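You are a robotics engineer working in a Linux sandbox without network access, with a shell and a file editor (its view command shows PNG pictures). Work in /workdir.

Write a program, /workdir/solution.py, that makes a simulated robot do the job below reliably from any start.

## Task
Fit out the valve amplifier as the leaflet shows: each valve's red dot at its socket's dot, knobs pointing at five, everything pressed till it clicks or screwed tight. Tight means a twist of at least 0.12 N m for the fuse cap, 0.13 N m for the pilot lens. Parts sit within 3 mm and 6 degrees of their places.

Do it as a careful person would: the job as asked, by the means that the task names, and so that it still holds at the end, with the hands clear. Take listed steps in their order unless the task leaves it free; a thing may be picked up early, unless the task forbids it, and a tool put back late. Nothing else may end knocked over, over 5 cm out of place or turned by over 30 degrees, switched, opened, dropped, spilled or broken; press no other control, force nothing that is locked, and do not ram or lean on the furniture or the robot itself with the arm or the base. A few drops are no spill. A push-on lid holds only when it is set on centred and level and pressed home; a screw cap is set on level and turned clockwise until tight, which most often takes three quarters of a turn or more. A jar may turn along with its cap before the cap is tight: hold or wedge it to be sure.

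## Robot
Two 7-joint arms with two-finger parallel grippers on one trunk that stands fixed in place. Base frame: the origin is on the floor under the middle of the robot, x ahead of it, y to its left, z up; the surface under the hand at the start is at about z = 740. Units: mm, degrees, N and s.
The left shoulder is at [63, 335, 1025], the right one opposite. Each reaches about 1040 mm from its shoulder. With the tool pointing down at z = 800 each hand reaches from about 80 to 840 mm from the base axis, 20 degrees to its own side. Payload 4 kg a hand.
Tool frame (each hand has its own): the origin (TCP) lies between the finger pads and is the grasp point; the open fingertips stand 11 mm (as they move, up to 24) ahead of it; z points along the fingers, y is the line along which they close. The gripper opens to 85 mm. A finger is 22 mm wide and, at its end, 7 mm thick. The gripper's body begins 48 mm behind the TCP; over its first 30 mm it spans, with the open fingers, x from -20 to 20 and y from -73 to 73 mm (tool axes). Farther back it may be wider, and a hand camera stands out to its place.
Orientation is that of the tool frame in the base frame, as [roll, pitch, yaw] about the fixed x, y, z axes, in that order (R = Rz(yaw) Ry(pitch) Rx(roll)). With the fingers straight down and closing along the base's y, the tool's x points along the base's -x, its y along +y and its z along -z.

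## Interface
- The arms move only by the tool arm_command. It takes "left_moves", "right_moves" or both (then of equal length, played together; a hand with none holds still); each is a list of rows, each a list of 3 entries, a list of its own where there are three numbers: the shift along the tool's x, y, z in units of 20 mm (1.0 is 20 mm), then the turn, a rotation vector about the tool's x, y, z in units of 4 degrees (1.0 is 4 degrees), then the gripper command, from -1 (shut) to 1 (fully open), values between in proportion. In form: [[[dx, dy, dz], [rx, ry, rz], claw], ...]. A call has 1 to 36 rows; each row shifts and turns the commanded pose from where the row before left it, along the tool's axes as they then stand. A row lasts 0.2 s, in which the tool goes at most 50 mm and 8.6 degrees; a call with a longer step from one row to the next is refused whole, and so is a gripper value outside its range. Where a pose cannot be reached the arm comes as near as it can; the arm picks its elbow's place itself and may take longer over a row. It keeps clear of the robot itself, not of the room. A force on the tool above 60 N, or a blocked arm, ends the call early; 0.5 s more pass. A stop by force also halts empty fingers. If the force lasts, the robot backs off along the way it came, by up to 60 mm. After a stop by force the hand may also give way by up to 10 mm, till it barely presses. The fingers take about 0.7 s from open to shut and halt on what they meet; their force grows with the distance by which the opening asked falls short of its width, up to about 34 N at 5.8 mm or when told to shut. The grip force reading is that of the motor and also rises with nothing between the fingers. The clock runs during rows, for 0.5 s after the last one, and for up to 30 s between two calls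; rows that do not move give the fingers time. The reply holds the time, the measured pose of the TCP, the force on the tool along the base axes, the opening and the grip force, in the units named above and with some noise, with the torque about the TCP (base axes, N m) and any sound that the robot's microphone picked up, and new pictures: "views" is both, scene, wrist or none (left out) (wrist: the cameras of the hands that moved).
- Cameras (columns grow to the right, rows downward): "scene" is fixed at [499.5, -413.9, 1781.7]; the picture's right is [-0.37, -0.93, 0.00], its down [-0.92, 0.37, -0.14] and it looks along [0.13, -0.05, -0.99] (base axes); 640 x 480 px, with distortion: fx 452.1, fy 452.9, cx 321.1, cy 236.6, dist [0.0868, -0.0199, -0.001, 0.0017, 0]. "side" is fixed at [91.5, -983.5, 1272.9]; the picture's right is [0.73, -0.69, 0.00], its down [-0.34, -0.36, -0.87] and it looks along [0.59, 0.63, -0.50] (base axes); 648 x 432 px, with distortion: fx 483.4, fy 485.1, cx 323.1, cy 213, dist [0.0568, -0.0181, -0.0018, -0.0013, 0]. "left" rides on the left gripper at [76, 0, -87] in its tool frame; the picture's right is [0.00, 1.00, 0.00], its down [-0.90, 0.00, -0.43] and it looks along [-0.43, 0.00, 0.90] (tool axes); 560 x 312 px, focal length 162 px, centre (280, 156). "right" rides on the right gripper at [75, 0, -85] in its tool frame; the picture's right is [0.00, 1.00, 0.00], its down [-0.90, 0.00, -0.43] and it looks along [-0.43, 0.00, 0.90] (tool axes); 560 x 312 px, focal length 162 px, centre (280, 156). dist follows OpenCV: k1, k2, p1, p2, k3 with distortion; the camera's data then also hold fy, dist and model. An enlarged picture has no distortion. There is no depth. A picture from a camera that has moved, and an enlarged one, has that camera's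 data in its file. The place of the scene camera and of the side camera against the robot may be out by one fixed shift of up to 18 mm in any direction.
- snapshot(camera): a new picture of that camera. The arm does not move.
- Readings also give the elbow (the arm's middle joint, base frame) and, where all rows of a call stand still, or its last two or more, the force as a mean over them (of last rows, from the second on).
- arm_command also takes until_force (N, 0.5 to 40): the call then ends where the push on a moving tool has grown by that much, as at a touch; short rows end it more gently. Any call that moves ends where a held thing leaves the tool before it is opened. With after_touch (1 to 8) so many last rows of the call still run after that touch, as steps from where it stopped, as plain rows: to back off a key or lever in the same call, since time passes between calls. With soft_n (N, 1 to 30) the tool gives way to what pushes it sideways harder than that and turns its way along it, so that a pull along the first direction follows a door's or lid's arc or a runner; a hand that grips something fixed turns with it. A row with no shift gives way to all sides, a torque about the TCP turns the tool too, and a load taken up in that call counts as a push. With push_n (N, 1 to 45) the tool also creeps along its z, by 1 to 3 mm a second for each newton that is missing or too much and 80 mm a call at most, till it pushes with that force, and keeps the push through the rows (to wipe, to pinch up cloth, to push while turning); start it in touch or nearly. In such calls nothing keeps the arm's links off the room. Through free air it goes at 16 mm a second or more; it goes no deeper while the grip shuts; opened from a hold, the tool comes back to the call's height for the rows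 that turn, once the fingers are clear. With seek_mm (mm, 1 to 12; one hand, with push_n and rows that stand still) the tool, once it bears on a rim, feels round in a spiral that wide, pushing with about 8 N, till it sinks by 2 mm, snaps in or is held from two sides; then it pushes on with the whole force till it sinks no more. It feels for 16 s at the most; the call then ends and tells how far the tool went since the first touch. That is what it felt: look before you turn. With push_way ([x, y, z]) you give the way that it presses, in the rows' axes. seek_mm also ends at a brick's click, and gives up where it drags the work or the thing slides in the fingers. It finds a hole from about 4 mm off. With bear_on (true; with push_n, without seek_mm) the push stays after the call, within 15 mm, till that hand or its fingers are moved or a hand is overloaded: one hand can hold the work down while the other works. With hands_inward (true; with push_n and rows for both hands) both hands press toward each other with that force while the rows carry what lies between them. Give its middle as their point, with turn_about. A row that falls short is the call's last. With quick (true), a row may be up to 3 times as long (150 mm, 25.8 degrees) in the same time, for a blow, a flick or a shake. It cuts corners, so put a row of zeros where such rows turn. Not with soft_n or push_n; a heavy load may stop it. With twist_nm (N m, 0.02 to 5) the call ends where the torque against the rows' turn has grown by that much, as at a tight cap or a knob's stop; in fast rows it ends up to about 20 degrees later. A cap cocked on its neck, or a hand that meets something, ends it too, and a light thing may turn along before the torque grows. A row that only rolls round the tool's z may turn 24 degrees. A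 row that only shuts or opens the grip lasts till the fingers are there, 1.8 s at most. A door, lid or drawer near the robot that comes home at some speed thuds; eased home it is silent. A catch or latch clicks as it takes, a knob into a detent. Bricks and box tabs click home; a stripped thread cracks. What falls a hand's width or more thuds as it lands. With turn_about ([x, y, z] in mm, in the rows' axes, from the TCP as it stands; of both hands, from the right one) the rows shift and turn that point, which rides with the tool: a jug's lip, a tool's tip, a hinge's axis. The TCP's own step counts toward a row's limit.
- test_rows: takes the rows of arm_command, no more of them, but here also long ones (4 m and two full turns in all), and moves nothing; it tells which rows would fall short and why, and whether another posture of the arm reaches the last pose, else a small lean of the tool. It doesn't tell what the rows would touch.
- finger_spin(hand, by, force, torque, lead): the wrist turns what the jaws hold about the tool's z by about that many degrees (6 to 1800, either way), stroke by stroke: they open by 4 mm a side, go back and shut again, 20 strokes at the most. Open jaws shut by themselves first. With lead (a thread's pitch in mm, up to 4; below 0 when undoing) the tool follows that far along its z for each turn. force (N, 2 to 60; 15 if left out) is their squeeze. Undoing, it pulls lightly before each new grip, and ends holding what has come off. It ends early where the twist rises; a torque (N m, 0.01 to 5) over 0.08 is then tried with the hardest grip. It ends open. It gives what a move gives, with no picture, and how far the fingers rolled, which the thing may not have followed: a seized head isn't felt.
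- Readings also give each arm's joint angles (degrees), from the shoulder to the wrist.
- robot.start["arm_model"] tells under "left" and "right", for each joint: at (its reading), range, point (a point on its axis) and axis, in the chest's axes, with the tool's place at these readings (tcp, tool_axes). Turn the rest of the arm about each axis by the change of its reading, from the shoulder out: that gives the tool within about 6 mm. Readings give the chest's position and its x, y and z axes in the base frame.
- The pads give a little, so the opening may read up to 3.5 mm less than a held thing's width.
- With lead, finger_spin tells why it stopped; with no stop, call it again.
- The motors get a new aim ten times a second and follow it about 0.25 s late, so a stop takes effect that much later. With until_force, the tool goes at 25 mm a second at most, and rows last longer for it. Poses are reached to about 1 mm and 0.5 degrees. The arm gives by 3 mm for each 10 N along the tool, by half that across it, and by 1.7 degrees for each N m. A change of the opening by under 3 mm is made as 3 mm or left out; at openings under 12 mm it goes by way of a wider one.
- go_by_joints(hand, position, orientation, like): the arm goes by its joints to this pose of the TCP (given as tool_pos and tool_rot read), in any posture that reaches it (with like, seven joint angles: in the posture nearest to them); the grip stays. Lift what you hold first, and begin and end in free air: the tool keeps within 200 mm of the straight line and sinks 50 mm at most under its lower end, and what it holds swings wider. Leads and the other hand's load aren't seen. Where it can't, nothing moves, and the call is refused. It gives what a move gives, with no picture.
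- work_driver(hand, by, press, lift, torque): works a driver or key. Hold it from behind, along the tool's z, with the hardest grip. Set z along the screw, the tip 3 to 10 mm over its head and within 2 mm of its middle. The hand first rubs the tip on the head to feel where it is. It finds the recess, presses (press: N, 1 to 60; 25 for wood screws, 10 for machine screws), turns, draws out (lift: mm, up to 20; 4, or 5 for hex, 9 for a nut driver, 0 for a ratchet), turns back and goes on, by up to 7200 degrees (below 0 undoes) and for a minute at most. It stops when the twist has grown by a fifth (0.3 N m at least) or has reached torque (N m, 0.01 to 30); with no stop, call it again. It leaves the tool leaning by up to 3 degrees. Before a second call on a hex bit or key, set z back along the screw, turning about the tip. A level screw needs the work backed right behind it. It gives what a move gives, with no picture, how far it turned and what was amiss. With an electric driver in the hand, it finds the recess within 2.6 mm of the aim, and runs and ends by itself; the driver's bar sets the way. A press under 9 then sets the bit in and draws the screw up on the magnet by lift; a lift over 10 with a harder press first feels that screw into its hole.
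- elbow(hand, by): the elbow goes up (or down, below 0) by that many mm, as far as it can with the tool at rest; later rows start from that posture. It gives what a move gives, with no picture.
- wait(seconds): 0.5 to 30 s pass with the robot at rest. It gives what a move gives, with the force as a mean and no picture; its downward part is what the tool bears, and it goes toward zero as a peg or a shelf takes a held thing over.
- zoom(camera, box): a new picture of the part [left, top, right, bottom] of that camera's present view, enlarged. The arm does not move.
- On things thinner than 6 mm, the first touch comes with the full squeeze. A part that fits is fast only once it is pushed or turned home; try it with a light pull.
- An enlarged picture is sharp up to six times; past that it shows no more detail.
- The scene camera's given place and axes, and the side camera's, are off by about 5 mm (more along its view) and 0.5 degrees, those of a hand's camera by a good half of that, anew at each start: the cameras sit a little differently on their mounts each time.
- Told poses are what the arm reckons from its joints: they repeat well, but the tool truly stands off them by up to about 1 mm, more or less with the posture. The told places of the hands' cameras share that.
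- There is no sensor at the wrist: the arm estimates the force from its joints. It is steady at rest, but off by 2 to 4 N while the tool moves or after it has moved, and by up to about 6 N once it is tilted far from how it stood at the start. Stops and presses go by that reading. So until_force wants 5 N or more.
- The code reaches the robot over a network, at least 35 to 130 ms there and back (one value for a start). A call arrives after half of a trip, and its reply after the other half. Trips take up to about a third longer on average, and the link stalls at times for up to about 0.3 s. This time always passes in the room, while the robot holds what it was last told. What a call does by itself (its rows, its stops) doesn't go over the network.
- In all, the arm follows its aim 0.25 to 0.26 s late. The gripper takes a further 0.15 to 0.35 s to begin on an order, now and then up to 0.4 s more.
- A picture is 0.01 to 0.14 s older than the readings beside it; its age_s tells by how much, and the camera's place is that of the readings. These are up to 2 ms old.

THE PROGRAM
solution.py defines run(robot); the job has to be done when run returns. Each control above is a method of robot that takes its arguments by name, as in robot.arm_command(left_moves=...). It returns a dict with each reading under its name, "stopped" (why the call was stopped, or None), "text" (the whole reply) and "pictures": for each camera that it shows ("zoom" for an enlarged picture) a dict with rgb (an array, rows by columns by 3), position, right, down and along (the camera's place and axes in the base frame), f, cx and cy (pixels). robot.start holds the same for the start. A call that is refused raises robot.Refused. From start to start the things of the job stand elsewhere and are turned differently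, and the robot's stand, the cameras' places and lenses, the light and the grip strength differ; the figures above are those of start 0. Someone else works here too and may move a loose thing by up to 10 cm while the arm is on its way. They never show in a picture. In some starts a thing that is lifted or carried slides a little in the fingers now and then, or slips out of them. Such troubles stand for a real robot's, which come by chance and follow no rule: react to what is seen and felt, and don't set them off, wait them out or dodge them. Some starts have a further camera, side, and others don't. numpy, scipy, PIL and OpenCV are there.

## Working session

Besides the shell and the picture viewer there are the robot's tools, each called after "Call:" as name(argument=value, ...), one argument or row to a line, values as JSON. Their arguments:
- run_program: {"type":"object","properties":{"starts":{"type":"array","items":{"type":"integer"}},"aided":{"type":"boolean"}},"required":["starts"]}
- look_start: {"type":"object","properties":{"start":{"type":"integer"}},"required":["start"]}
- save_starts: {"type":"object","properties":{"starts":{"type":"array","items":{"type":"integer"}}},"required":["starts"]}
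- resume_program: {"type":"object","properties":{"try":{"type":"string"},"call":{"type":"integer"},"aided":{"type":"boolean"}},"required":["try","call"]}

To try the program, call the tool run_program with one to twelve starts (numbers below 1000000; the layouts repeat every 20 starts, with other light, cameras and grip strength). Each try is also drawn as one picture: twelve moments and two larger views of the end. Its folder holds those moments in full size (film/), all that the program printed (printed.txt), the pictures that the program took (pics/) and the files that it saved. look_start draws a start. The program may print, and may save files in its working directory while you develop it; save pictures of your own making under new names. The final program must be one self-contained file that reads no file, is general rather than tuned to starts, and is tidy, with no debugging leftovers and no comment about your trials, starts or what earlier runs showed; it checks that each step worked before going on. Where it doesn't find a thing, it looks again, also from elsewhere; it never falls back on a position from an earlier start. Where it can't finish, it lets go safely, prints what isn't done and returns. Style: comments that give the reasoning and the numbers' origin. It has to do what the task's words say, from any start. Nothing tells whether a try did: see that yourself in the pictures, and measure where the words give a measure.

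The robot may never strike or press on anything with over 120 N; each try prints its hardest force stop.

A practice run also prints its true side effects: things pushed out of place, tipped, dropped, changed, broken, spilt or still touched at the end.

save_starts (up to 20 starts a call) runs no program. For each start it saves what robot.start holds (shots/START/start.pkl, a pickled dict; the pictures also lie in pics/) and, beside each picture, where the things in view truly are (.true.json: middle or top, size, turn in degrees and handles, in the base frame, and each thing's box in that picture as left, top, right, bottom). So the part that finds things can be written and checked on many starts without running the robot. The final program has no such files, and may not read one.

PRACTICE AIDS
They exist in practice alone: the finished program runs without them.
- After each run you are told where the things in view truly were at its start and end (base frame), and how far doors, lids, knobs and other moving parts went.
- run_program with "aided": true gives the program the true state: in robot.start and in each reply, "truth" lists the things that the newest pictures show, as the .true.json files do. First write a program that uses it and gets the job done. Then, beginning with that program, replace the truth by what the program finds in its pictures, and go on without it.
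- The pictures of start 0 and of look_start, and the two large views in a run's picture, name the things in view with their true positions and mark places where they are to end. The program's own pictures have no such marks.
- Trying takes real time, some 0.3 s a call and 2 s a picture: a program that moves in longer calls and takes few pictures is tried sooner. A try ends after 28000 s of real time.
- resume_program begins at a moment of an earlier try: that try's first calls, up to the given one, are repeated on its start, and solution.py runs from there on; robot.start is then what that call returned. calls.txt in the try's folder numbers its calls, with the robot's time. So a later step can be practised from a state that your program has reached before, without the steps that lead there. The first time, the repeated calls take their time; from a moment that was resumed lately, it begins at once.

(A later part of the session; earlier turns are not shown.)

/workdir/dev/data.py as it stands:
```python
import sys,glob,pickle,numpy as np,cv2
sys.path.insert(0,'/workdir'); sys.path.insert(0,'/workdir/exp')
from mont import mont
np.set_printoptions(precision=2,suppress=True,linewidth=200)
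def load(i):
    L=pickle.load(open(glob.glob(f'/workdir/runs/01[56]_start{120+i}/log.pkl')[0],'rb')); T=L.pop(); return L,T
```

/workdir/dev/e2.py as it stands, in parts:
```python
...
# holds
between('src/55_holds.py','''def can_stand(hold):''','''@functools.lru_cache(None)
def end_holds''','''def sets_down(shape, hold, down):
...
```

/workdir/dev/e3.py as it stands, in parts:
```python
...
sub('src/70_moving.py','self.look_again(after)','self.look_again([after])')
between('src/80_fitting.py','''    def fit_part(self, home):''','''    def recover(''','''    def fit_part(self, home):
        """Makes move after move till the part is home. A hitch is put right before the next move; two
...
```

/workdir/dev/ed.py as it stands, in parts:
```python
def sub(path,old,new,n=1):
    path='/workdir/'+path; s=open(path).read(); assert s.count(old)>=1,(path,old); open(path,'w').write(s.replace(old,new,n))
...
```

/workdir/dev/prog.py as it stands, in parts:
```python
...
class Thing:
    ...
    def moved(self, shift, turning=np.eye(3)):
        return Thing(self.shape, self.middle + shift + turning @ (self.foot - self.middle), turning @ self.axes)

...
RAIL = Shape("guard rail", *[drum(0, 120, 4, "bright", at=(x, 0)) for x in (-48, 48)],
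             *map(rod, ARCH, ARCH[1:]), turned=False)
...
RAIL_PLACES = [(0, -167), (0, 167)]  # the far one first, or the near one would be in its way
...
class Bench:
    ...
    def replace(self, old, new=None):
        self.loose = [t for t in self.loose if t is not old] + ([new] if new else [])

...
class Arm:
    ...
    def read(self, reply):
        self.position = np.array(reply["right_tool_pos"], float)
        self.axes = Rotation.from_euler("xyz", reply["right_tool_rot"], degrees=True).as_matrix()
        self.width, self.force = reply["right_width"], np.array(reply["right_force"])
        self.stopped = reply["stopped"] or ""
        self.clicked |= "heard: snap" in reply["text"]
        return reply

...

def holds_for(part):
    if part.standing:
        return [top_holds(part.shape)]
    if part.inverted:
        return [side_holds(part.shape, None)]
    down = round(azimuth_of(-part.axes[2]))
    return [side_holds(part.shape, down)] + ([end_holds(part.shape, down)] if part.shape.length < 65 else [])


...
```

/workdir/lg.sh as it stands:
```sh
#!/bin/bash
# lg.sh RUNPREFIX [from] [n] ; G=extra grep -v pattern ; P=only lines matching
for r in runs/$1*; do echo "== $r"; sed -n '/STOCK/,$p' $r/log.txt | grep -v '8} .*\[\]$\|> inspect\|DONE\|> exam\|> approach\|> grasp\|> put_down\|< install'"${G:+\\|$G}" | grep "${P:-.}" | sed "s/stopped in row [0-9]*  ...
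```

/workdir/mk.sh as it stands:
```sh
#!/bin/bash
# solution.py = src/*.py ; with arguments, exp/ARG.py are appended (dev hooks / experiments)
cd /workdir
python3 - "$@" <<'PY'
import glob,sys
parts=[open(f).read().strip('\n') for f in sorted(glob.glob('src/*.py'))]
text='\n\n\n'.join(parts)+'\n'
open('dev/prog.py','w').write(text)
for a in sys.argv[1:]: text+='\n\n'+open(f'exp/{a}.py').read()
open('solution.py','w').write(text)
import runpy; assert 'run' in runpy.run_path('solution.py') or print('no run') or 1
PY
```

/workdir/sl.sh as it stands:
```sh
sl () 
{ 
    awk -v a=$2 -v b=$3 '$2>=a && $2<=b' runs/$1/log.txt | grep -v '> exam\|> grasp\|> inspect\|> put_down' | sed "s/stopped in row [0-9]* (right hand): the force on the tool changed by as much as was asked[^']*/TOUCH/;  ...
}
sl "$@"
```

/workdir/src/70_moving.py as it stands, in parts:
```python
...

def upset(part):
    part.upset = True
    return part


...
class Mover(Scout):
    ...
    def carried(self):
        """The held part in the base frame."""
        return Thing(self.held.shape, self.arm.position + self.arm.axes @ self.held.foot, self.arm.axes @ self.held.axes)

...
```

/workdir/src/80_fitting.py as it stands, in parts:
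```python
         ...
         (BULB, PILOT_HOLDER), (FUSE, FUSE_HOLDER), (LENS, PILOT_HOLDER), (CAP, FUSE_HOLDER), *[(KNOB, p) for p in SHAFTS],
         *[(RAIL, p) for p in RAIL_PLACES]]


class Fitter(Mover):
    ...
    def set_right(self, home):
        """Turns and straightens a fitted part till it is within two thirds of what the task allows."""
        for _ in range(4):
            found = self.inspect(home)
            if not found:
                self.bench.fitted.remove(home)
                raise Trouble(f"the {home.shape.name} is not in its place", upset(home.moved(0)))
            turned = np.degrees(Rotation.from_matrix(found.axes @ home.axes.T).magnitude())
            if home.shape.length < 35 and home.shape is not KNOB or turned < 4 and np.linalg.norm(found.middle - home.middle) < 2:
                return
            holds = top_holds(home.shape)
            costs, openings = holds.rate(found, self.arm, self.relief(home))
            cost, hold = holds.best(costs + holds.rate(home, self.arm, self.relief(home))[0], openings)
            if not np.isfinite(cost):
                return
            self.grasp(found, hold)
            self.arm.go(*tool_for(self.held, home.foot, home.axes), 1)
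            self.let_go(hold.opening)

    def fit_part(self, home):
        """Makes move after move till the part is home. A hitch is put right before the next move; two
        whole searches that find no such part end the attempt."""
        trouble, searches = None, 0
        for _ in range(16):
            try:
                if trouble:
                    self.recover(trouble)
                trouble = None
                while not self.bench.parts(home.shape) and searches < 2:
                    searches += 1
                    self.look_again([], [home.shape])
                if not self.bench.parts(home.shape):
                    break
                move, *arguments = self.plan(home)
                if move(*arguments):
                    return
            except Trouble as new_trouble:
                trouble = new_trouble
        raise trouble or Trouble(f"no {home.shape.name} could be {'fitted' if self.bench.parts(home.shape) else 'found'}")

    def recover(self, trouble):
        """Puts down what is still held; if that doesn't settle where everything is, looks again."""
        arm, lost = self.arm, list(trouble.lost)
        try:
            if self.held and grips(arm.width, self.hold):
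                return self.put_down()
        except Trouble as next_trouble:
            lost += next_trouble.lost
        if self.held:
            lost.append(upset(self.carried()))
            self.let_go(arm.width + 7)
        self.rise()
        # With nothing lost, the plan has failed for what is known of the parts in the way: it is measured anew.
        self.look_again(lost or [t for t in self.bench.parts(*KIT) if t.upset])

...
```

```bash
cd /workdir && ls runs | tail -40 | tr '\n' ' '; for r in runs/03[5-9]* runs/04*; do echo "$r $(tail -1 $r/calls.txt | cut -c1-70) | $(tail -1 $r/log.txt | cut -c1-12)"; done; du -sh runs; df -h /workdir | tail -1
```

```text
022_start153 022_start154 022_start155 022_start156 022_start157 022_start158 022_start159 022_start160 023_start161 023_start162 024_start161 024_start162 025_start162 026_start180 027_start180 028_start180 029_start180 030_start180 031_start180 032_start180 033_start180 034_start180 035_start180 036_start180 037_start163 037_start165 038_start163 038_start165 039_start164 039_start167 039_start168 039_start169 040_start181 040_start182 040_start183 040_start186 041_start191 041_start192 041_start196 041_start197 runs/035_start180 136 287.7 s zoom |   53 136 ! g
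runs/036_start180 142 288.2 s zoom |   28  12    
runs/037_start163 68 160.7 s arm_command |   90  67 ! e
runs/037_start165 59 141.7 s arm_command |   81  58 ! e
runs/038_start163 612 1224.7 s arm_command |  590 611 ! f
runs/038_start165 1415 2740.4 s arm_command | 1228 1414 ! 
runs/039_start164 902 2015.7 s arm_command |  940 901 ! f
runs/039_start167 696 1641.2 s arm_command |  889 695 < i
runs/039_start168 943 2140.6 s arm_command | 1023 942 < i
runs/039_start169 1548 3079.4 s arm_command | 1466 1547 ! 
runs/040_start181 592 1268.6 s zoom | 
runs/040_start182 297 637.4 s arm_command | 
runs/040_start183 910 1718.2 s zoom | 
runs/040_start186 843 1675.8 s zoom |  778 817 < i
runs/041_start191 577 1242.5 s arm_command | 
runs/041_start192 687 1646.6 s zoom |  853 687 < i
runs/041_start196 1311 2955.2 s zoom | 1525 1311 < 
runs/041_start197 6954 20318.1 s zoom | 15220 6954 <
4.8G	runs
/dev/vda        252G  6.5G   75G   8% /
```

```bash
cd /workdir/dev && cat ed.py && python3 - <<'E'
from ed import *
sub('50_arm','''        self.stopped = reply["stopped"] or ""
''','''        self.stopped, self.clock = reply["stopped"] or "", reply["clock"]
''')
sub('80_fitting','''         *[(RAIL, p) for p in RAIL_PLACES]]
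''','''         *[(RAIL, p) for p in RAIL_PLACES]]
PATIENCE = 6000  # s; the job takes about a third of that
''')
sub('80_fitting','''        for _ in range(16):
            try:
''','''        for _ in range(16):
            if self.arm.clock > PATIENCE:
                break
            try:
''')
sub('55_holds','def holds_for','def holds_for')
import re
s=open('../src/70_moving.py').read()
s=s.replace('def upset(part):\n','def knocked(part):\n    """The part, marked as one that may now rest any way up."""\n').replace('upset(part)','knocked(part)')
open('../src/70_moving.py','w').write(s)
s=open('../src/80_fitting.py').read()
s=s.replace('upset(home.moved(0))','knocked(home.moved(0))').replace('upset(self.carried())','knocked(self.carried())')
open('../src/80_fitting.py','w').write(s)
E
cd .. && grep -n 'upset(' src/*.py; ./mk.sh dev job; cat exp/job.py | head -0
```

```text
def sub(path,old,new,n=1):
    path='/workdir/'+path; s=open(path).read(); assert s.count(old)>=1,(path,old); open(path,'w').write(s.replace(old,new,n))
def between(path,a,b,new):
    path='/workdir/'+path; s=open(path).read(); i=s.index(a); j=s.index(b,i) if b else len(s); open(path,'w').write(s[:i]+new+s[j:])
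src/70_moving.py:21:def upset(part):
src/70_moving.py:65:            raise Trouble(f"the fingers met something on their way to the {part.shape.name}", upset(part))
src/70_moving.py:75:            raise Trouble(f"the fingers did not shut to the width of the {part.shape.name}", upset(part))
src/70_moving.py:134:            raise Trouble(f"the {shape.name} did not stay where it was put", upset(part))
src/80_fitting.py:193:                raise Trouble(f"the {home.shape.name} is not in its place", upset(home.moved(0)))
src/80_fitting.py:236:            lost.append(upset(self.carried()))
Traceback (most recent call last):
  File "<stdin>", line 2, in <module>
  File "/workdir/dev/ed.py", line 2, in sub
    path='/workdir/'+path; s=open(path).read(); assert s.count(old)>=1,(path,old); open(path,'w').write(s.replace(old,new,n))
                             ~~~~^^^^^^
FileNotFoundError: [Errno 2] No such file or directory: '/workdir/50_arm'
```

```bash
cd /workdir/dev && cat > ed.py <<'E'
import os
def full(path):
    return '/workdir/'+path if os.path.exists('/workdir/'+path) else '/workdir/src/'+path+'.py'
def sub(path,old,new,n=1):
    path=full(path); s=open(path).read(); assert s.count(old)>=1,(path,old); open(path,'w').write(s.replace(old,new,n))
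def between(path,a,b,new):
    path=full(path); s=open(path).read(); i=s.index(a); j=s.index(b,i) if b else len(s); open(path,'w').write(s[:i]+new+s[j:])
E
python3 - <<'E'
from ed import *
sub('50_arm','''        self.stopped = reply["stopped"] or ""
''','''        self.stopped, self.clock = reply["stopped"] or "", reply["clock"]
''')
sub('80_fitting','''         *[(RAIL, p) for p in RAIL_PLACES]]
''','''         *[(RAIL, p) for p in RAIL_PLACES]]
PATIENCE = 6000  # s; the job takes about a third of that
''')
sub('80_fitting','''        for _ in range(16):
            try:
''','''        for _ in range(16):
            if self.arm.clock > PATIENCE:
                break
            try:
''')
sub('70_moving','def upset(part):\n','def knocked(part):\n    """The part, marked as one that may now rest any way up."""\n')
sub('70_moving','upset(part)','knocked(part)',9)
sub('80_fitting','upset(home.moved(0))','knocked(home.moved(0))')
sub('80_fitting','upset(self.carried())','knocked(self.carried())')
E
cd .. && grep -n 'upset(' src/*.py; ./mk.sh dev job
```

```text
(no output)
```

Call:
run_program(
  starts=[211,212,213,216],
  aided=true,
)

```text
start 211: the program ran to its end; ended at 2239 s after 964 calls; force stops 0; side effects: none; picture: runs/042_start211/film.png
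truly, at the start (base frame, mm): pilot bulb middle [613.0, -609.0, 752.0], turned -99.0 degrees; guard rail middle [781.0, -177.0, 814.0], turned -13.0 degrees; guard rail middle [828.0, -187.0, 814.0], turned -13.0 degrees; rectifier valve middle [661.0, -170.0, 791.0], turned -76.0 degrees; power valve middle [603.0, -158.0, 798.0], turned -141.0 degrees; power valve middle [544.0, -146.0, 798.0], turned -41.0 degrees; preamp valve middle [705.0, -231.0, 750.0], turned -15.0 degrees; shield can middle [566.0, -322.0, 754.0], turned 131.0 degrees; preamp valve middle [592.0, -213.0, 782.0], turned -56.0 degrees; shield can middle [446.0, -594.0, 754.0], turned 109.0 degrees; preamp valve middle [494.0, -158.0, 750.0], turned -27.0 degrees; shield can middle [457.0, -346.0, 754.0], turned 155.0 degrees; pointer knob middle [450.0, -482.0, 750.0], turned 73.0 degrees; pointer knob middle [531.0, -592.0, 750.0], turned 44.0 degrees; pointer knob middle [577.0, -730.0, 750.0], turned -104.0 degrees; fuse cap middle [544.0, -493.0, 750.0], turned -61.0 degrees
truly, at the end (base frame, mm): pilot bulb middle [678.0, -389.0, 806.0], turned -99.0 degrees; guard rail middle [781.0, -177.0, 814.0], turned -13.0 degrees; guard rail middle [828.0, -187.0, 814.0], turned -13.0 degrees; rectifier valve middle [797.0, -443.0, 840.0], turned -91.0 degrees; power valve middle [795.0, -544.0, 845.0], turned -93.0 degrees; power valve middle [859.0, -458.0, 756.0], turned 174.0 degrees; preamp valve middle [735.0, -519.0, 824.0], turned -91.0 degrees; shield can middle [734.0, -469.0, 826.0], turned 64.0 degrees; preamp valve middle [734.0, -469.0, 823.0], turned -90.0 degrees; shield can middle [734.0, -521.0, 828.0], turned -167.0 degrees; preamp valve middle [734.0, -573.0,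 823.0], turned -89.0 degrees; shield can middle [734.0, -573.0, 826.0], turned -90.0 degrees; pointer knob middle [450.0, -482.0, 750.0], turned 73.0 degrees; pointer knob middle [531.0, -592.0, 750.0], turned 44.0 degrees; pointer knob middle [577.0, -730.0, 750.0], turned -104.0 degrees; fuse cap middle [727.0, -389.0, 808.0], turned -45.0 degrees
Stopped: the fingers can't get at the fuse cap. Not fitted: fuse cap, knob, knob, knob, guard rail, guard rail.

start 212: the program ran to its end; ended at 1677 s after 724 calls; force stops 0; side effects: none; picture: runs/042_start212/film.png
truly, at the start (base frame, mm): pilot bulb middle [451.0, -473.0, 752.0], turned 17.0 degrees; guard rail middle [756.0, -219.0, 814.0], turned 22.0 degrees; guard rail middle [800.0, -201.0, 814.0], turned 22.0 degrees; rectifier valve middle [641.0, -134.0, 759.0], turned 71.0 degrees; power valve middle [590.0, -184.0, 798.0], turned -146.0 degrees; power valve middle [533.0, -168.0, 798.0], turned -46.0 degrees; preamp valve middle [679.0, -249.0, 750.0], turned -20.0 degrees; shield can middle [578.0, -366.0, 754.0], turned -159.0 degrees; preamp valve middle [575.0, -238.0, 782.0], turned -61.0 degrees; shield can middle [512.0, -486.0, 754.0], turned 20.0 degrees; preamp valve middle [459.0, -211.0, 750.0], turned 142.0 degrees; shield can middle [496.0, -394.0, 754.0], turned -142.0 degrees; pointer knob middle [592.0, -520.0, 750.0], turned -127.0 degrees; pointer knob middle [572.0, -627.0, 750.0], turned 19.0 degrees; pointer knob middle [455.0, -617.0, 750.0], turned 155.0 degrees; fuse cap middle [844.0, -747.0, 750.0], turned -116.0 degrees
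truly, at the end (base frame, mm): pilot bulb middle [678.0, -389.0, 806.0], turned 32.0 degrees; guard rail middle [741.0, -657.0, 844.0], turned 90.0 degrees; guard rail middle [741.0, -323.0, 844.0], turned 90.0 degrees; rectifier valve middle [795.0, -443.0, 838.0], turned -90.0 degrees; power valve middle [795.0, -545.0, 845.0], turned -90.0 degrees; power valve middle [795.0, -494.0, 845.0], turned -89.0 degrees; preamp valve middle [734.0, -574.0, 823.0], turned -90.0 degrees; shield can middle [734.0, -574.0, 826.0], turned -32.0 degrees; preamp valve middle [734.0, -470.0, 823.0], turned -90.0 degrees; shield can middle [734.0, -470.0, 826.0], turned 45.0 degrees; preamp valve middle [734.0, -522.0, 823.0], turned -90.0 degrees; shield can middle [734.0, -522.0, 826.0], turned 44.0 degrees; pointer knob middle [677.0, -460.0, 808.0], turned -90.0 degrees; pointer knob middle [677.0, -590.0, 808.0], turned -90.0 degrees; pointer knob middle [677.0, -525.0, 808.0], turned -90.0 degrees; fuse cap middle [728.0, -390.0, 807.0], turned -11.0 degrees

start 213: the program ran to its end; ended at 1736 s after 807 calls; force stops 0; side effects: none; picture: runs/042_start213/film.png
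truly, at the start (base frame, mm): pilot bulb middle [475.0, -761.0, 752.0], turned 37.0 degrees; guard rail middle [792.0, -222.0, 814.0], turned 0.0 degrees; guard rail middle [840.0, -222.0, 814.0], turned 0.0 degrees; rectifier valve middle [688.0, -108.0, 756.0], turned -174.0 degrees; power valve middle [657.0, -93.0, 756.0], turned 174.0 degrees; power valve middle [539.0, -112.0, 756.0], turned -142.0 degrees; preamp valve middle [749.0, -243.0, 750.0], turned -12.0 degrees; shield can middle [457.0, -182.0, 754.0], turned -81.0 degrees; preamp valve middle [645.0, -245.0, 782.0], turned -45.0 degrees; shield can middle [470.0, -403.0, 754.0], turned -169.0 degrees; preamp valve middle [521.0, -258.0, 750.0], turned 152.0 degrees; shield can middle [574.0, -315.0, 754.0], turned -60.0 degrees; pointer knob middle [579.0, -382.0, 750.0], turned 66.0 degrees; pointer knob middle [544.0, -546.0, 750.0], turned 146.0 degrees; pointer knob middle [473.0, -541.0, 750.0], turned -44.0 degrees; fuse cap middle [555.0, -429.0, 750.0], turned -16.0 degrees
truly, at the end (base frame, mm): pilot bulb middle [475.0, -761.0, 752.0], turned 37.0 degrees; guard rail middle [792.0, -222.0, 814.0], turned 0.0 degrees; guard rail middle [840.0, -222.0, 814.0], turned 0.0 degrees; rectifier valve middle [795.0, -443.0, 838.0], turned -90.0 degrees; power valve middle [796.0, -495.0, 845.0], turned -92.0 degrees; power valve middle [795.0, -545.0, 845.0], turned -89.0 degrees; preamp valve middle [750.0, -270.0, 750.0], turned -16.0 degrees; shield can middle [457.0, -182.0, 754.0], turned -81.0 degrees; preamp valve middle [735.0, -470.0, 823.0], turned -90.0 degrees; shield can middle [470.0, -403.0, 754.0], turned -169.0 degrees; preamp valve middle [734.0, -522.0, 823.0],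 turned -89.0 degrees; shield can middle [574.0, -315.0, 754.0], turned -60.0 degrees; pointer knob middle [579.0, -382.0, 750.0], turned 66.0 degrees; pointer knob middle [544.0, -546.0, 750.0], turned 146.0 degrees; pointer knob middle [473.0, -541.0, 750.0], turned -44.0 degrees; fuse cap middle [555.0, -429.0, 750.0], turned -16.0 degrees
Stopped: the fingers can't get at the preamp valve. Not fitted: preamp valve, shield can, shield can, shield can, pilot bulb, fuse, pilot lens, fuse cap, knob, knob, knob, guard rail, guard rail.

start 216: the program ran to its end; ended at 1296 s after 560 calls; force stops 0; side effects: none; picture: runs/042_start216/film.png
truly, at the start (base frame, mm): pilot bulb middle [584.0, -857.0, 752.0], turned -58.0 degrees; guard rail middle [797.0, -176.0, 814.0], turned 2.0 degrees; guard rail middle [845.0, -174.0, 814.0], turned 2.0 degrees; rectifier valve middle [705.0, -189.0, 791.0], turned -65.0 degrees; power valve middle [656.0, -112.0, 756.0], turned 131.0 degrees; power valve middle [470.0, -145.0, 756.0], turned 40.0 degrees; preamp valve middle [703.0, -286.0, 750.0], turned 81.0 degrees; shield can middle [410.0, -390.0, 754.0], turned 170.0 degrees; preamp valve middle [645.0, -245.0, 782.0], turned -45.0 degrees; shield can middle [742.0, -126.0, 754.0], turned 128.0 degrees; preamp valve middle [541.0, -226.0, 750.0], turned 1.0 degrees; shield can middle [602.0, -323.0, 754.0], turned 52.0 degrees; pointer knob middle [493.0, -489.0, 750.0], turned 27.0 degrees; pointer knob middle [553.0, -509.0, 750.0], turned -119.0 degrees; pointer knob middle [480.0, -617.0, 750.0], turned 80.0 degrees; fuse cap middle [572.0, -440.0, 750.0], turned -9.0 degrees
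truly, at the end (base frame, mm): glass fuse middle [619.0, -723.0, 760.0], turned -104.0 degrees; pilot bulb middle [584.0, -857.0, 752.0], turned -58.0 degrees; guard rail middle [797.0, -176.0, 814.0], turned 2.0 degrees; guard rail middle [845.0, -174.0, 814.0], turned 2.0 degrees; rectifier valve middle [795.0, -443.0, 838.0], turned -90.0 degrees; power valve middle [795.0, -494.0, 845.0], turned -89.0 degrees; power valve middle [795.0, -545.0, 845.0], turned -90.0 degrees; preamp valve middle [723.0, -287.0, 750.0], turned 69.0 degrees; shield can middle [410.0, -390.0, 754.0], turned 170.0 degrees; preamp valve middle [734.0, -470.0, 823.0], turned -90.0 degrees; shield can middle [742.0, -126.0, 754.0], turned 128.0 degrees; preamp valve middle [734.0, -522.0, 823.0], turned -90.0 degrees; shield can middle [602.0, -323.0, 754.0], turned 52.0 degrees; pointer knob middle [493.0, -489.0, 750.0], turned 27.0 degrees; pointer knob middle [553.0, -509.0, 750.0], turned -119.0 degrees; pointer knob middle [480.0, -617.0, 750.0], turned 80.0 degrees
Stopped: no preamp valve could be fitted. Not fitted: preamp valve, shield can, shield can, shield can, pilot bulb, fuse, pilot lens, fuse cap, knob, knob, knob, guard rail, guard rail.
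```

```bash
cd /workdir; P='!\|STOCK\|MOVED\|fit_part' W=170 ./lg.sh 042_start211
```

```text
== runs/042_start211
113 STOCK missing {}
113 > fit_part rectifier [795. -442.5 838.2] yaw180.0
119 MOVED rectifier [661.0, -170.0, 791.0] -76.0 0 -> [662.0, -169.0, 792.0] -76.0 1
124 MOVED rectifier [795.0, -444.0, 854.0] -90.0 1 -> [795.0, -443.0, 847.0] -90.0 0
125 MOVED rectifier [795.0, -443.0, 847.0] -90.0 0 -> [795.0, -443.0, 838.0] -90.0 1
130 > fit_part power [795. -544.5 845.2] yaw180.0
140 MOVED power [797.0, -544.0, 862.0] -93.0 0 -> [796.0, -545.0, 854.0] -93.0 1
141 MOVED power [796.0, -545.0, 854.0] -93.0 1 -> [796.0, -544.0, 845.0] -93.0 1
146 > fit_part power [795. -493.5 845.2] yaw180.0
156 MOVED power [796.0, -493.0, 859.0] -90.0 0 -> [795.0, -494.0, 853.0] -90.0 0
157 MOVED power [795.0, -494.0, 853.0] -90.0 0 -> [795.0, -494.0, 849.0] -92.0 0
158 MOVED power [795.0, -494.0, 849.0] -92.0 0 -> [795.0, -494.0, 849.0] -89.0 0
159 MOVED power [795.0, -494.0, 849.0] -89.0 0 -> [795.0, -494.0, 845.0] -89.0 0
164 > fit_part preamp [734. -469.5 823.] yaw180.0
174 MOVED preamp [734.0, -469.0, 841.0] -90.0 1 -> [734.0, -470.0, 830.0] -90.0 0
175 MOVED preamp [734.0, -470.0, 830.0] -90.0 0 -> [734.0, -470.0, 823.0] -90.0 1
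180 > fit_part preamp [734. -521.5 823.] yaw180.0
191 MOVED preamp [343.0, -594.0, 751.0] 163.0 91 -> [345.0, -595.0, 750.0] 164.0 91
233 MOVED preamp [733.0, -522.0, 838.0] -90.0 1 -> [734.0, -522.0, 829.0] -90.0 1
234 MOVED preamp [734.0, -522.0, 829.0] -90.0 1 -> [734.0, -522.0, 826.0] -91.0 0
236 MOVED preamp [734.0, -522.0, 826.0] -91.0 0 -> [734.0, -522.0, 823.0] -89.0 1
241 > fit_part preamp [734. -573.5 823.] yaw180.0
256 STOCK missing {}
310 MOVED preamp [734.0, -574.0, 841.0] -89.0 1 -> [734.0, -574.0, 829.0] -89.0 1
311 MOVED preamp [734.0, -574.0, 829.0] -89.0 1 -> [734.0, -574.0, 823.0] -90.0 0
316 > fit_part shield can [734. -469.5 826.] yaw-0.0
353 MOVED shield can [734.0, -469.0, 837.0] 45.0 0 -> [734.0, -470.0, 828.0] 46.0 0
355 MOVED shield can [734.0, -470.0, 828.0] 46.0 0 -> [734.0, -470.0, 826.0] 46.0 0
360 > fit_part shield can [734. -521.5 826.] yaw-0.0
366 ! grasp the shield can is no longer where it was
366 ! restage the shield can is no longer where it was
377 STOCK missing {}
397 MOVED shield can [452.0, -572.0, 817.0] 124.0 42 -> [445.0, -569.0, 818.0] 161.0 0
415 MOVED shield can [734.0, -522.0, 828.0] -139.0 0 -> [734.0, -522.0, 826.0] -139.0 0
420 > fit_part shield can [734. -573.5 826.] yaw-0.0
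450 > fit_part pilot bulb [678. -389.5 806.] yaw-0.0
465 MOVED pilot bulb [678.0, -389.0, 819.0] -99.0 0 -> [678.0, -390.0, 807.0] -99.0 0
471 > fit_part fuse [728. -389.5 798.] yaw-0.0
487 > fit_part pilot lens [678. -389.5 811.] yaw-0.0
514 ! grasp the fingers did not shut to the width of the pilot lens
514 ! install the fingers did not shut to the width of the pilot lens
528 STOCK missing {}
566 > fit_part fuse cap [728. -389.5 807.] yaw-0.0
582 MOVED rectifier [795.0, -443.0, 838.0] -90.0 1 -> [795.0, -440.0, 838.0] -90.0 2
582 MOVED shield can [734.0, -470.0, 826.0] 46.0 0 -> [734.0, -469.0, 828.0] 47.0 0
582 MOVED shield can [734.0, -522.0, 826.0] -139.0 0 -> [734.0, -521.0, 828.0] -138.0 0
583 MOVED rectifier [795.0, -440.0, 838.0] -90.0 2 -> [797.0, -443.0, 840.0] -91.0 4
583 MOVED preamp [734.0, -522.0, 823.0] -89.0 1 -> [735.0, -519.0, 824.0] -91.0 4
583 MOVED shield can [734.0, -469.0, 828.0] 47.0 0 -> [734.0, -469.0, 826.0] 64.0 0
585 ! install the thread did not come tight
602 STOCK missing {}
602 ! make_room the fingers cant get at the fuse cap
630 STOCK missing {}
630 ! make_room the fingers cant get at the fuse cap
655 STOCK missing {}
655 ! make_room the fingers cant get at the fuse cap
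680 STOCK missing {}
680 ! make_room the fingers cant get at the fuse cap
707 STOCK missing {}
707 ! make_room the fingers cant get at the fuse cap
732 STOCK missing {}
732 ! make_room the fingers cant get at the fuse cap
757 STOCK missing {}
757 ! make_room the fingers cant get at the fuse cap
784 STOCK missing {}
784 ! make_room the fingers cant get at the fuse cap
809 STOCK missing {}
809 ! make_room the fingers cant get at the fuse cap
834 STOCK missing {}
834 ! make_room the fingers cant get at the fuse cap
861 STOCK missing {}
861 ! make_room the fingers cant get at the fuse cap
886 STOCK missing {}
886 ! make_room the fingers cant get at the fuse cap
913 STOCK missing {}
913 ! make_room the fingers cant get at the fuse cap
938 STOCK missing {}
938 ! make_room the fingers cant get at the fuse cap
963 STOCK missing {}
963 ! make_room the fingers cant get at the fuse cap
```

```bash
cd /workdir && W=260 ./sl.sh 042_start211 545 590
```

```text
551 < examine pilot lens [447.5 -568.8 754.5] yaw-150.0 s1.07
551 > install pilot lens [447.5 -568.8 754.5] yaw-150.0 s1.07 ([0. 0. 35.5], A[90. 0. 0.], 19, 39.00) pilot lens [678. -389.5 811.] yaw-0.0
556 {until_force: 8} [447.4 -569. 776.] F [-0.5 1.1 1.2] w 39.1 []
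559 INHAND pilot lens A [-0.1 -0.1 -0.2] w 18.2 [] yaw -90
560 {until_force: 8} [678.5 -389.1 859.2] F [0.6 -0.2 1.2] w 18.2 []
561 {until_force: 6.0} [678. -389.6 834.3] F [0.8 -0.7 0.8] w 18.2 [TOUCH]
562 finger {hand: right, by: 720, force: 15, torque: 0.2, lead: 1} [678.1 -389.7 832.5] F [1.1 0.4 -0.8] w 28.5 [fingers rolled: 684.0, strokes: 6, stopped: the twist at the wrist rose to the torque asked for]
566 < inspect pilot lens [678.1 -389.5 811.] yaw-0.0
566 < install True
566 > fit_part fuse cap [728. -389.5 807.] yaw-0.0
566 > install fuse cap [544.1 -492.8 750.3] yaw0.0 s1.50 ([0. 0. 34.], A[-15. 0. 0.], 19.50, 39.50) fuse cap [728. -389.5 807.] yaw-0.0
572 < examine fuse cap [544.4 -493.1 750.3] yaw0.0 s1.45
576 {until_force: 8} [544.4 -492.5 774.2] F [0.6 -0.6 1.8] w 39.5 []
579 INHAND fuse cap A [-0.2 0.1 0.1] w 19.4 [] yaw 15
580 {until_force: 8} [728. -389.8 854.2] F [0.4 0.3 1.3] w 19.4 []
581 {until_force: 6.0} [728.4 -389.9 829.8] F [0.3 0.1 4.6] w 19.4 []
582 MOVED rectifier [795.0, -443.0, 838.0] -90.0 1 -> [795.0, -440.0, 838.0] -90.0 2
582 MOVED shield can [734.0, -470.0, 826.0] 46.0 0 -> [734.0, -469.0, 828.0] 47.0 0
582 MOVED shield can [734.0, -522.0, 826.0] -139.0 0 -> [734.0, -521.0, 828.0] -138.0 0
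582 finger {hand: right, by: 720, force: 15, torque: 0.2, lead: 1} [733.6 -468.2 845.9] F [0.8 0. 1.] w 27.7 [heard: pop, pop, fingers rolled: 360.0, strokes: 4, stopped: it has come off its thread and is still held]
583 MOVED rectifier [795.0, -440.0, 838.0] -90.0 2 -> [797.0, -443.0, 840.0] -91.0 4
583 MOVED preamp [734.0, -522.0, 823.0] -89.0 1 -> [735.0, -519.0, 824.0] -91.0 4
583 MOVED shield can [734.0, -469.0, 828.0] 47.0 0 -> [734.0, -469.0, 826.0] 64.0 0
583 finger {hand: right, by: 720, force: 15, torque: 0.2, lead: 1} [732.5 -468.6 878.9] F [-0.5 0.4 2.1] w 0.0 [heard: pop, snap, fingers rolled: 344.0, strokes: 3, stopped: the grip shut on nothing]
584 finger {hand: right, by: 720, force: 15, torque: 0.2, lead: 1} [732.5 -468.6 878.9] F [-0.6 0.5 2.1] w 0.0 [fingers rolled: 0.0, strokes: 0, stopped: the jaws are shut, and hold nothing]
585 finger {hand: right, by: 720, force: 15, torque: 0.2, lead: 1} [732.5 -468.6 878.9] F [-0.5 0.5 2.1] w 0.0 [fingers rolled: 0.0, strokes: 0, stopped: the jaws are shut, and hold nothing]
585 ! install the thread did not come tight
585 > recover the thread did not come tight
587 > look_again (fuse cap [732.1 -468.9 855.] yaw4.3)
```

```bash
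cd /workdir && cat dev/t41.py | head -40; cat dev/kit.py; ls runs/042_start211/pics | sed -n '1,3p'; ls runs/042_start211/pics | awk -F_ '$1>=560 && $1<=602' | grep png | tr '\n' ' '; ls runs/042_start211/film
```

```text
from t31 import *
def pics(run,a,b,cam):
    Z=zooms(run); return [Picture(raw(Z[k]),cam) for k in sorted(Z) if a<=k<=b]
def tile(ps,c,size,n=200):
    out=[]
    for p in ps:
        u=p.pixels(c); k=p.f/((c-p.eye)@p.axes[:,2])*size/n; M=np.array([[k,0,u[0]-k*n/2],[0,k,u[1]-k*n/2]])
        out.append(cv2.warpAffine(p.rgb,M,(n,n),flags=cv2.WARP_INVERSE_MAP|cv2.INTER_CUBIC)[:,:,::-1])
    return out
def save(ims,w=6):
    ims=list(ims)
    while len(ims)%w: ims.append(0*ims[0])
    cv2.imwrite('/workdir/v/a.png',np.vstack([np.hstack(ims[i:i+w]) for i in range(0,len(ims),w)]))
def cam_of(run): return ck(run+'/ck_*.pkl')
if __name__=='__main__':
    J=ck('041_start197/ck_160.pkl'); P=pics('041_start197',171,177,J.arm.camera); B=J.bench
    for s in BIG_VALVES:
        t=upright(s,vec(420,-570.5,B.level)); print(s.name,[round(fit(t,[p]).score,2) for p in P])
    ims=tile(P,vec(420,-570.5,790),130)
    ims+=tile(pics('041_start197',1315,1350,J.arm.camera)[-4:],vec(697,-476,797),70)
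    J=cam_of('041_start192'); ims+=tile(pics('041_start192',543,563,J.arm.camera)[-4:],vec(445,-545,750),40)+tile(pics('041_start192',580,598,J.arm.camera)[-2:],vec(446,-544,750),40)
    J=cam_of('041_start196'); ims+=tile(pics('041_start196',982,1003,J.arm.camera)[-4:],vec(446,-567,750),40)+tile(pics('041_start196',890,910,J.arm.camera)[-4:-2],vec(446,-569,750),40)
    save(ims)
from data import load,mont
import pickle,time,sys
from prog import *
np.set_printoptions(precision=2,suppress=True,linewidth=200)
cal=pickle.load(open('/workdir/dev/cal.pkl','rb'))
BYNAME={'rectifier valve':RECTIFIER,'power valve':POWER,'preamp valve':PREAMP,'shield can':CAN,'pilot bulb':BULB,'fuse':FUSE,'pilot lens':LENS,'fuse cap':CAP,'pointer knob':KNOB}
def setup(i):
    L,T=load(i); cam=Camera(); cam.error=cal[i][:6]; ch=Thing(CHASSIS,cal[i][6:9],turn(UP,cal[i][9]))
    P=[Picture(p,cam) for p in L]
    for p,d in zip(P,L): p.tag=d['tag']; p.thing=d.get('thing')
    pts=ch.at(np.c_[grid(np.arange(-90,20,6),np.arange(-170,170,6)),np.zeros(19*57)]); c=[]
    for p in P[:12]:
        uv=p.pixels(pts[p.holds(pts)]).round().astype(int); c.append(p.rgb[uv[:,1],uv[:,0]])
    cam.neutral=(np.median(np.concatenate(c),0)+3)*np.exp([-.05,0,.145])
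    return P,T,ch
def overlay(p,things,k=2,others=()):
    im=cv2.resize(p.rgb[:,:,::-1],None,fx=k,fy=k,interpolation=cv2.INTER_CUBIC)
    for t in things:
        s=Sight(t,p,[o for o in others if o is not t])
        for u in (p.pixels(t.at(s.edges[:,:3]))+.5)*k-.5: cv2.circle(im,tuple((u*16).astype(int)),12,(0,255,0),-1,cv2.LINE_AA,4)
    return im
def cropped(p,t,n=220,others=(),marg=1.25):
    c=p.pixels(t.middle); k=p.f/((t.middle-p.eye)@p.axes[:,2])*max(t.shape.size,14)*marg*2/n
    M=np.array([[k,0,c[0]-k*n/2],[0,k,c[1]-k*n/2]])
    im=cv2.warpAffine(p.rgb,M,(n,n),flags=cv2.WARP_INVERSE_MAP|cv2.INTER_CUBIC)[:,:,::-1].copy()
    s=Sight(t,p,others)
    for u in (p.pixels(t.at(s.edges[:,:3]))-M[:,2])/k: cv2.circle(im,tuple(map(int,u*16)),8,(0,255,0),-1,cv2.LINE_AA,4)
    cv2.putText(im,'%s %.2f'%(t.shape.name[:8],t.score),(2,12),0,.45,(0,255,255),1)
    return im
def wire(im,p,t,k=1,col=(0,255,0),solids=None):
    for s in (solids or t.shape.solids):
        c=t.at(s.corners); n=len(c)//2
        for i in range(n):
            for a,b in ((i,(i+1)%n),(n+i,n+(i+1)%n))+(((i,n+i),) if n<9 else ()):
                if min((c[a]-p.eye)@p.axes[:,2],(c[b]-p.eye)@p.axes[:,2])<5: continue
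                u=((p.pixels(c[[a,b]])+.5)*k-.5)*16
                if np.abs(u).max()<1e6: cv2.line(im,tuple(map(int,u[0])),tuple(map(int,u[1])),col,1,cv2.LINE_AA,4)
    return im
def big(p,k): return cv2.resize(p.rgb[:,:,::-1],None,fx=k,fy=k,interpolation=cv2.INTER_CUBIC)
DROOP={RECTIFIER:3.5,POWER:2,PREAMP:1}
def lying0(sh,xy,az,z=740):
    R=turn(UP,az)@turn([0,1,0],90+DROOP.get(sh,0)); return Thing(sh,vec(*xy,z+sh.radius-(0.5 if sh in(POWER,RECTIFIER) else 0))-R[:,2]*sh.length/2,R)
def from_truth(t,p,bench):
    sh=BYNAME[t['name']]; c=vec(*t['centre'])+[-.5,-.7,0]
    if t['tilt']>45: H=[lying0(sh,c[:2],a,bench) for a in ((t['yaw']+90,t['yaw']-90) if 'valve' in sh.name else range(0,360,15))]
    else: H=[Thing(sh,vec(*c[:2],t['foot_top_z'][0]-740+bench+(1 if 'valve' in sh.name else 0)),turn(UP,t['yaw']+(90 if sh is KNOB else -90)))]
    H=sorted(H,key=lambda h:-Sight(h,p,()).scores(h.foot[None],h.axes[None],1.5)[0])[:2]
    return max([fit(h,[p],step=1) for h in H],key=lambda f:f.score)
def sweep_of(run):
    L=pickle.load(open(f'/workdir/runs/{run}/log.pkl','rb')); err,neu,foot,yaw=L.pop(); cam=Camera(); cam.error=err; cam.neutral=neu
    return [Picture(d,cam,Thing(fingers(round(d['w'])),d['tp'],d['tR'])) for d in L], upright(CHASSIS,foot,yaw)
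def compare(B,T):
    out=[]; used=set()
    for t in T:
        n=t['name'].replace('glass fuse','fuse')
        if n not in BYNAME: continue
        c=vec(*t['centre']); m=[x for x in B.parts(BYNAME[n]) if np.linalg.norm(x.middle-c)<(10 if 'lens' in n else 5)]
        if not m: out.append('MISS %s %s t%d'%(n,t['centre'],t['tilt']))
        else:
            used.add(id(m[0]))
            if m[0].score<0.75: out.append('low %s %.2f'%(n,m[0].score))
    for x in B.parts(*KIT):
        if id(x) not in used and any(BYNAME.get(t['name'].replace('glass fuse','fuse')) is x.shape for t in T): out.append('EXTRA %s %s %s %.2f'%(x.shape.name,x.middle.round(),x.standing,x.score))
    out+=['none:'+s.name for s in {**HOLDERS,**KIT} if B.missing(s)]
    return out
import glob,json,os
def raw_pics(run):
    out=[]
    for f in sorted(glob.glob(f'/workdir/runs/{run}/pics/*_zoom.json')):
        d=json.load(open(f)); d['rgb']=cv2.imread(f[:-4]+'png')[:,:,::-1].copy(); out.append(d)
    return out
SWEEPS={int(r.split('start')[-1])%20:os.path.basename(r) for r in glob.glob('/workdir/runs/02[012]_start*')}
def sweep_of(run,n=17):
    run=SWEEPS.get(run,run); cam=Camera(); P=[Picture(d,cam) for d in raw_pics(run)[:n]]
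    for p in P:
        R=p.told_axes@np.array([[0,-.902,-.431],[1,0,0],[0,-.431,.902]]).T; p.hand=Thing(fingers(85),p.told_eye-R@vec(75,0,-85),R)
    return P,calibrate(chassis_in(P[:12],740),P,cam)
ALL={s.name:s for s in [*HOLDERS,*KIT,RAIL]}
def bench(i):
    L,cl,foot,yaw=pickle.load(open(f'/workdir/dev/bench{i}.pkl','rb')); B=Bench(upright(CHASSIS,foot,yaw)); B.clutter=cl
    B.loose=[Thing(ALL[n],f,a) for n,f,a,s in L]; return B
class FakeRobot:
    def __init__(s,i=0): s.start=pickle.load(open(f'/workdir/shots/{i}/start.pkl','rb'))
import prog as _p
def ck(path):
    g=vars(_p); src=open('/workdir/exp/dev.py').read()
    if 'restore' not in g: exec(src,g)
    return g['restore'](glob.glob('/workdir/runs/'+path)[0])
000_left.json
000_left.png
000_right.json
560_zoom.png 570_zoom.png 573_zoom.png 576_zoom.png 579_zoom.png 581_zoom.png 585_zoom.png 592_right.png 599_zoom.png 601_zoom.png 00_0s.png
01_58s.png
02_120s.png
03_204s.png
04_329s.png
05_458s.png
06_723s.png
07_956s.png
08_1188s.png
09_1566s.png
10_1832s.png
11_2239s.png
```

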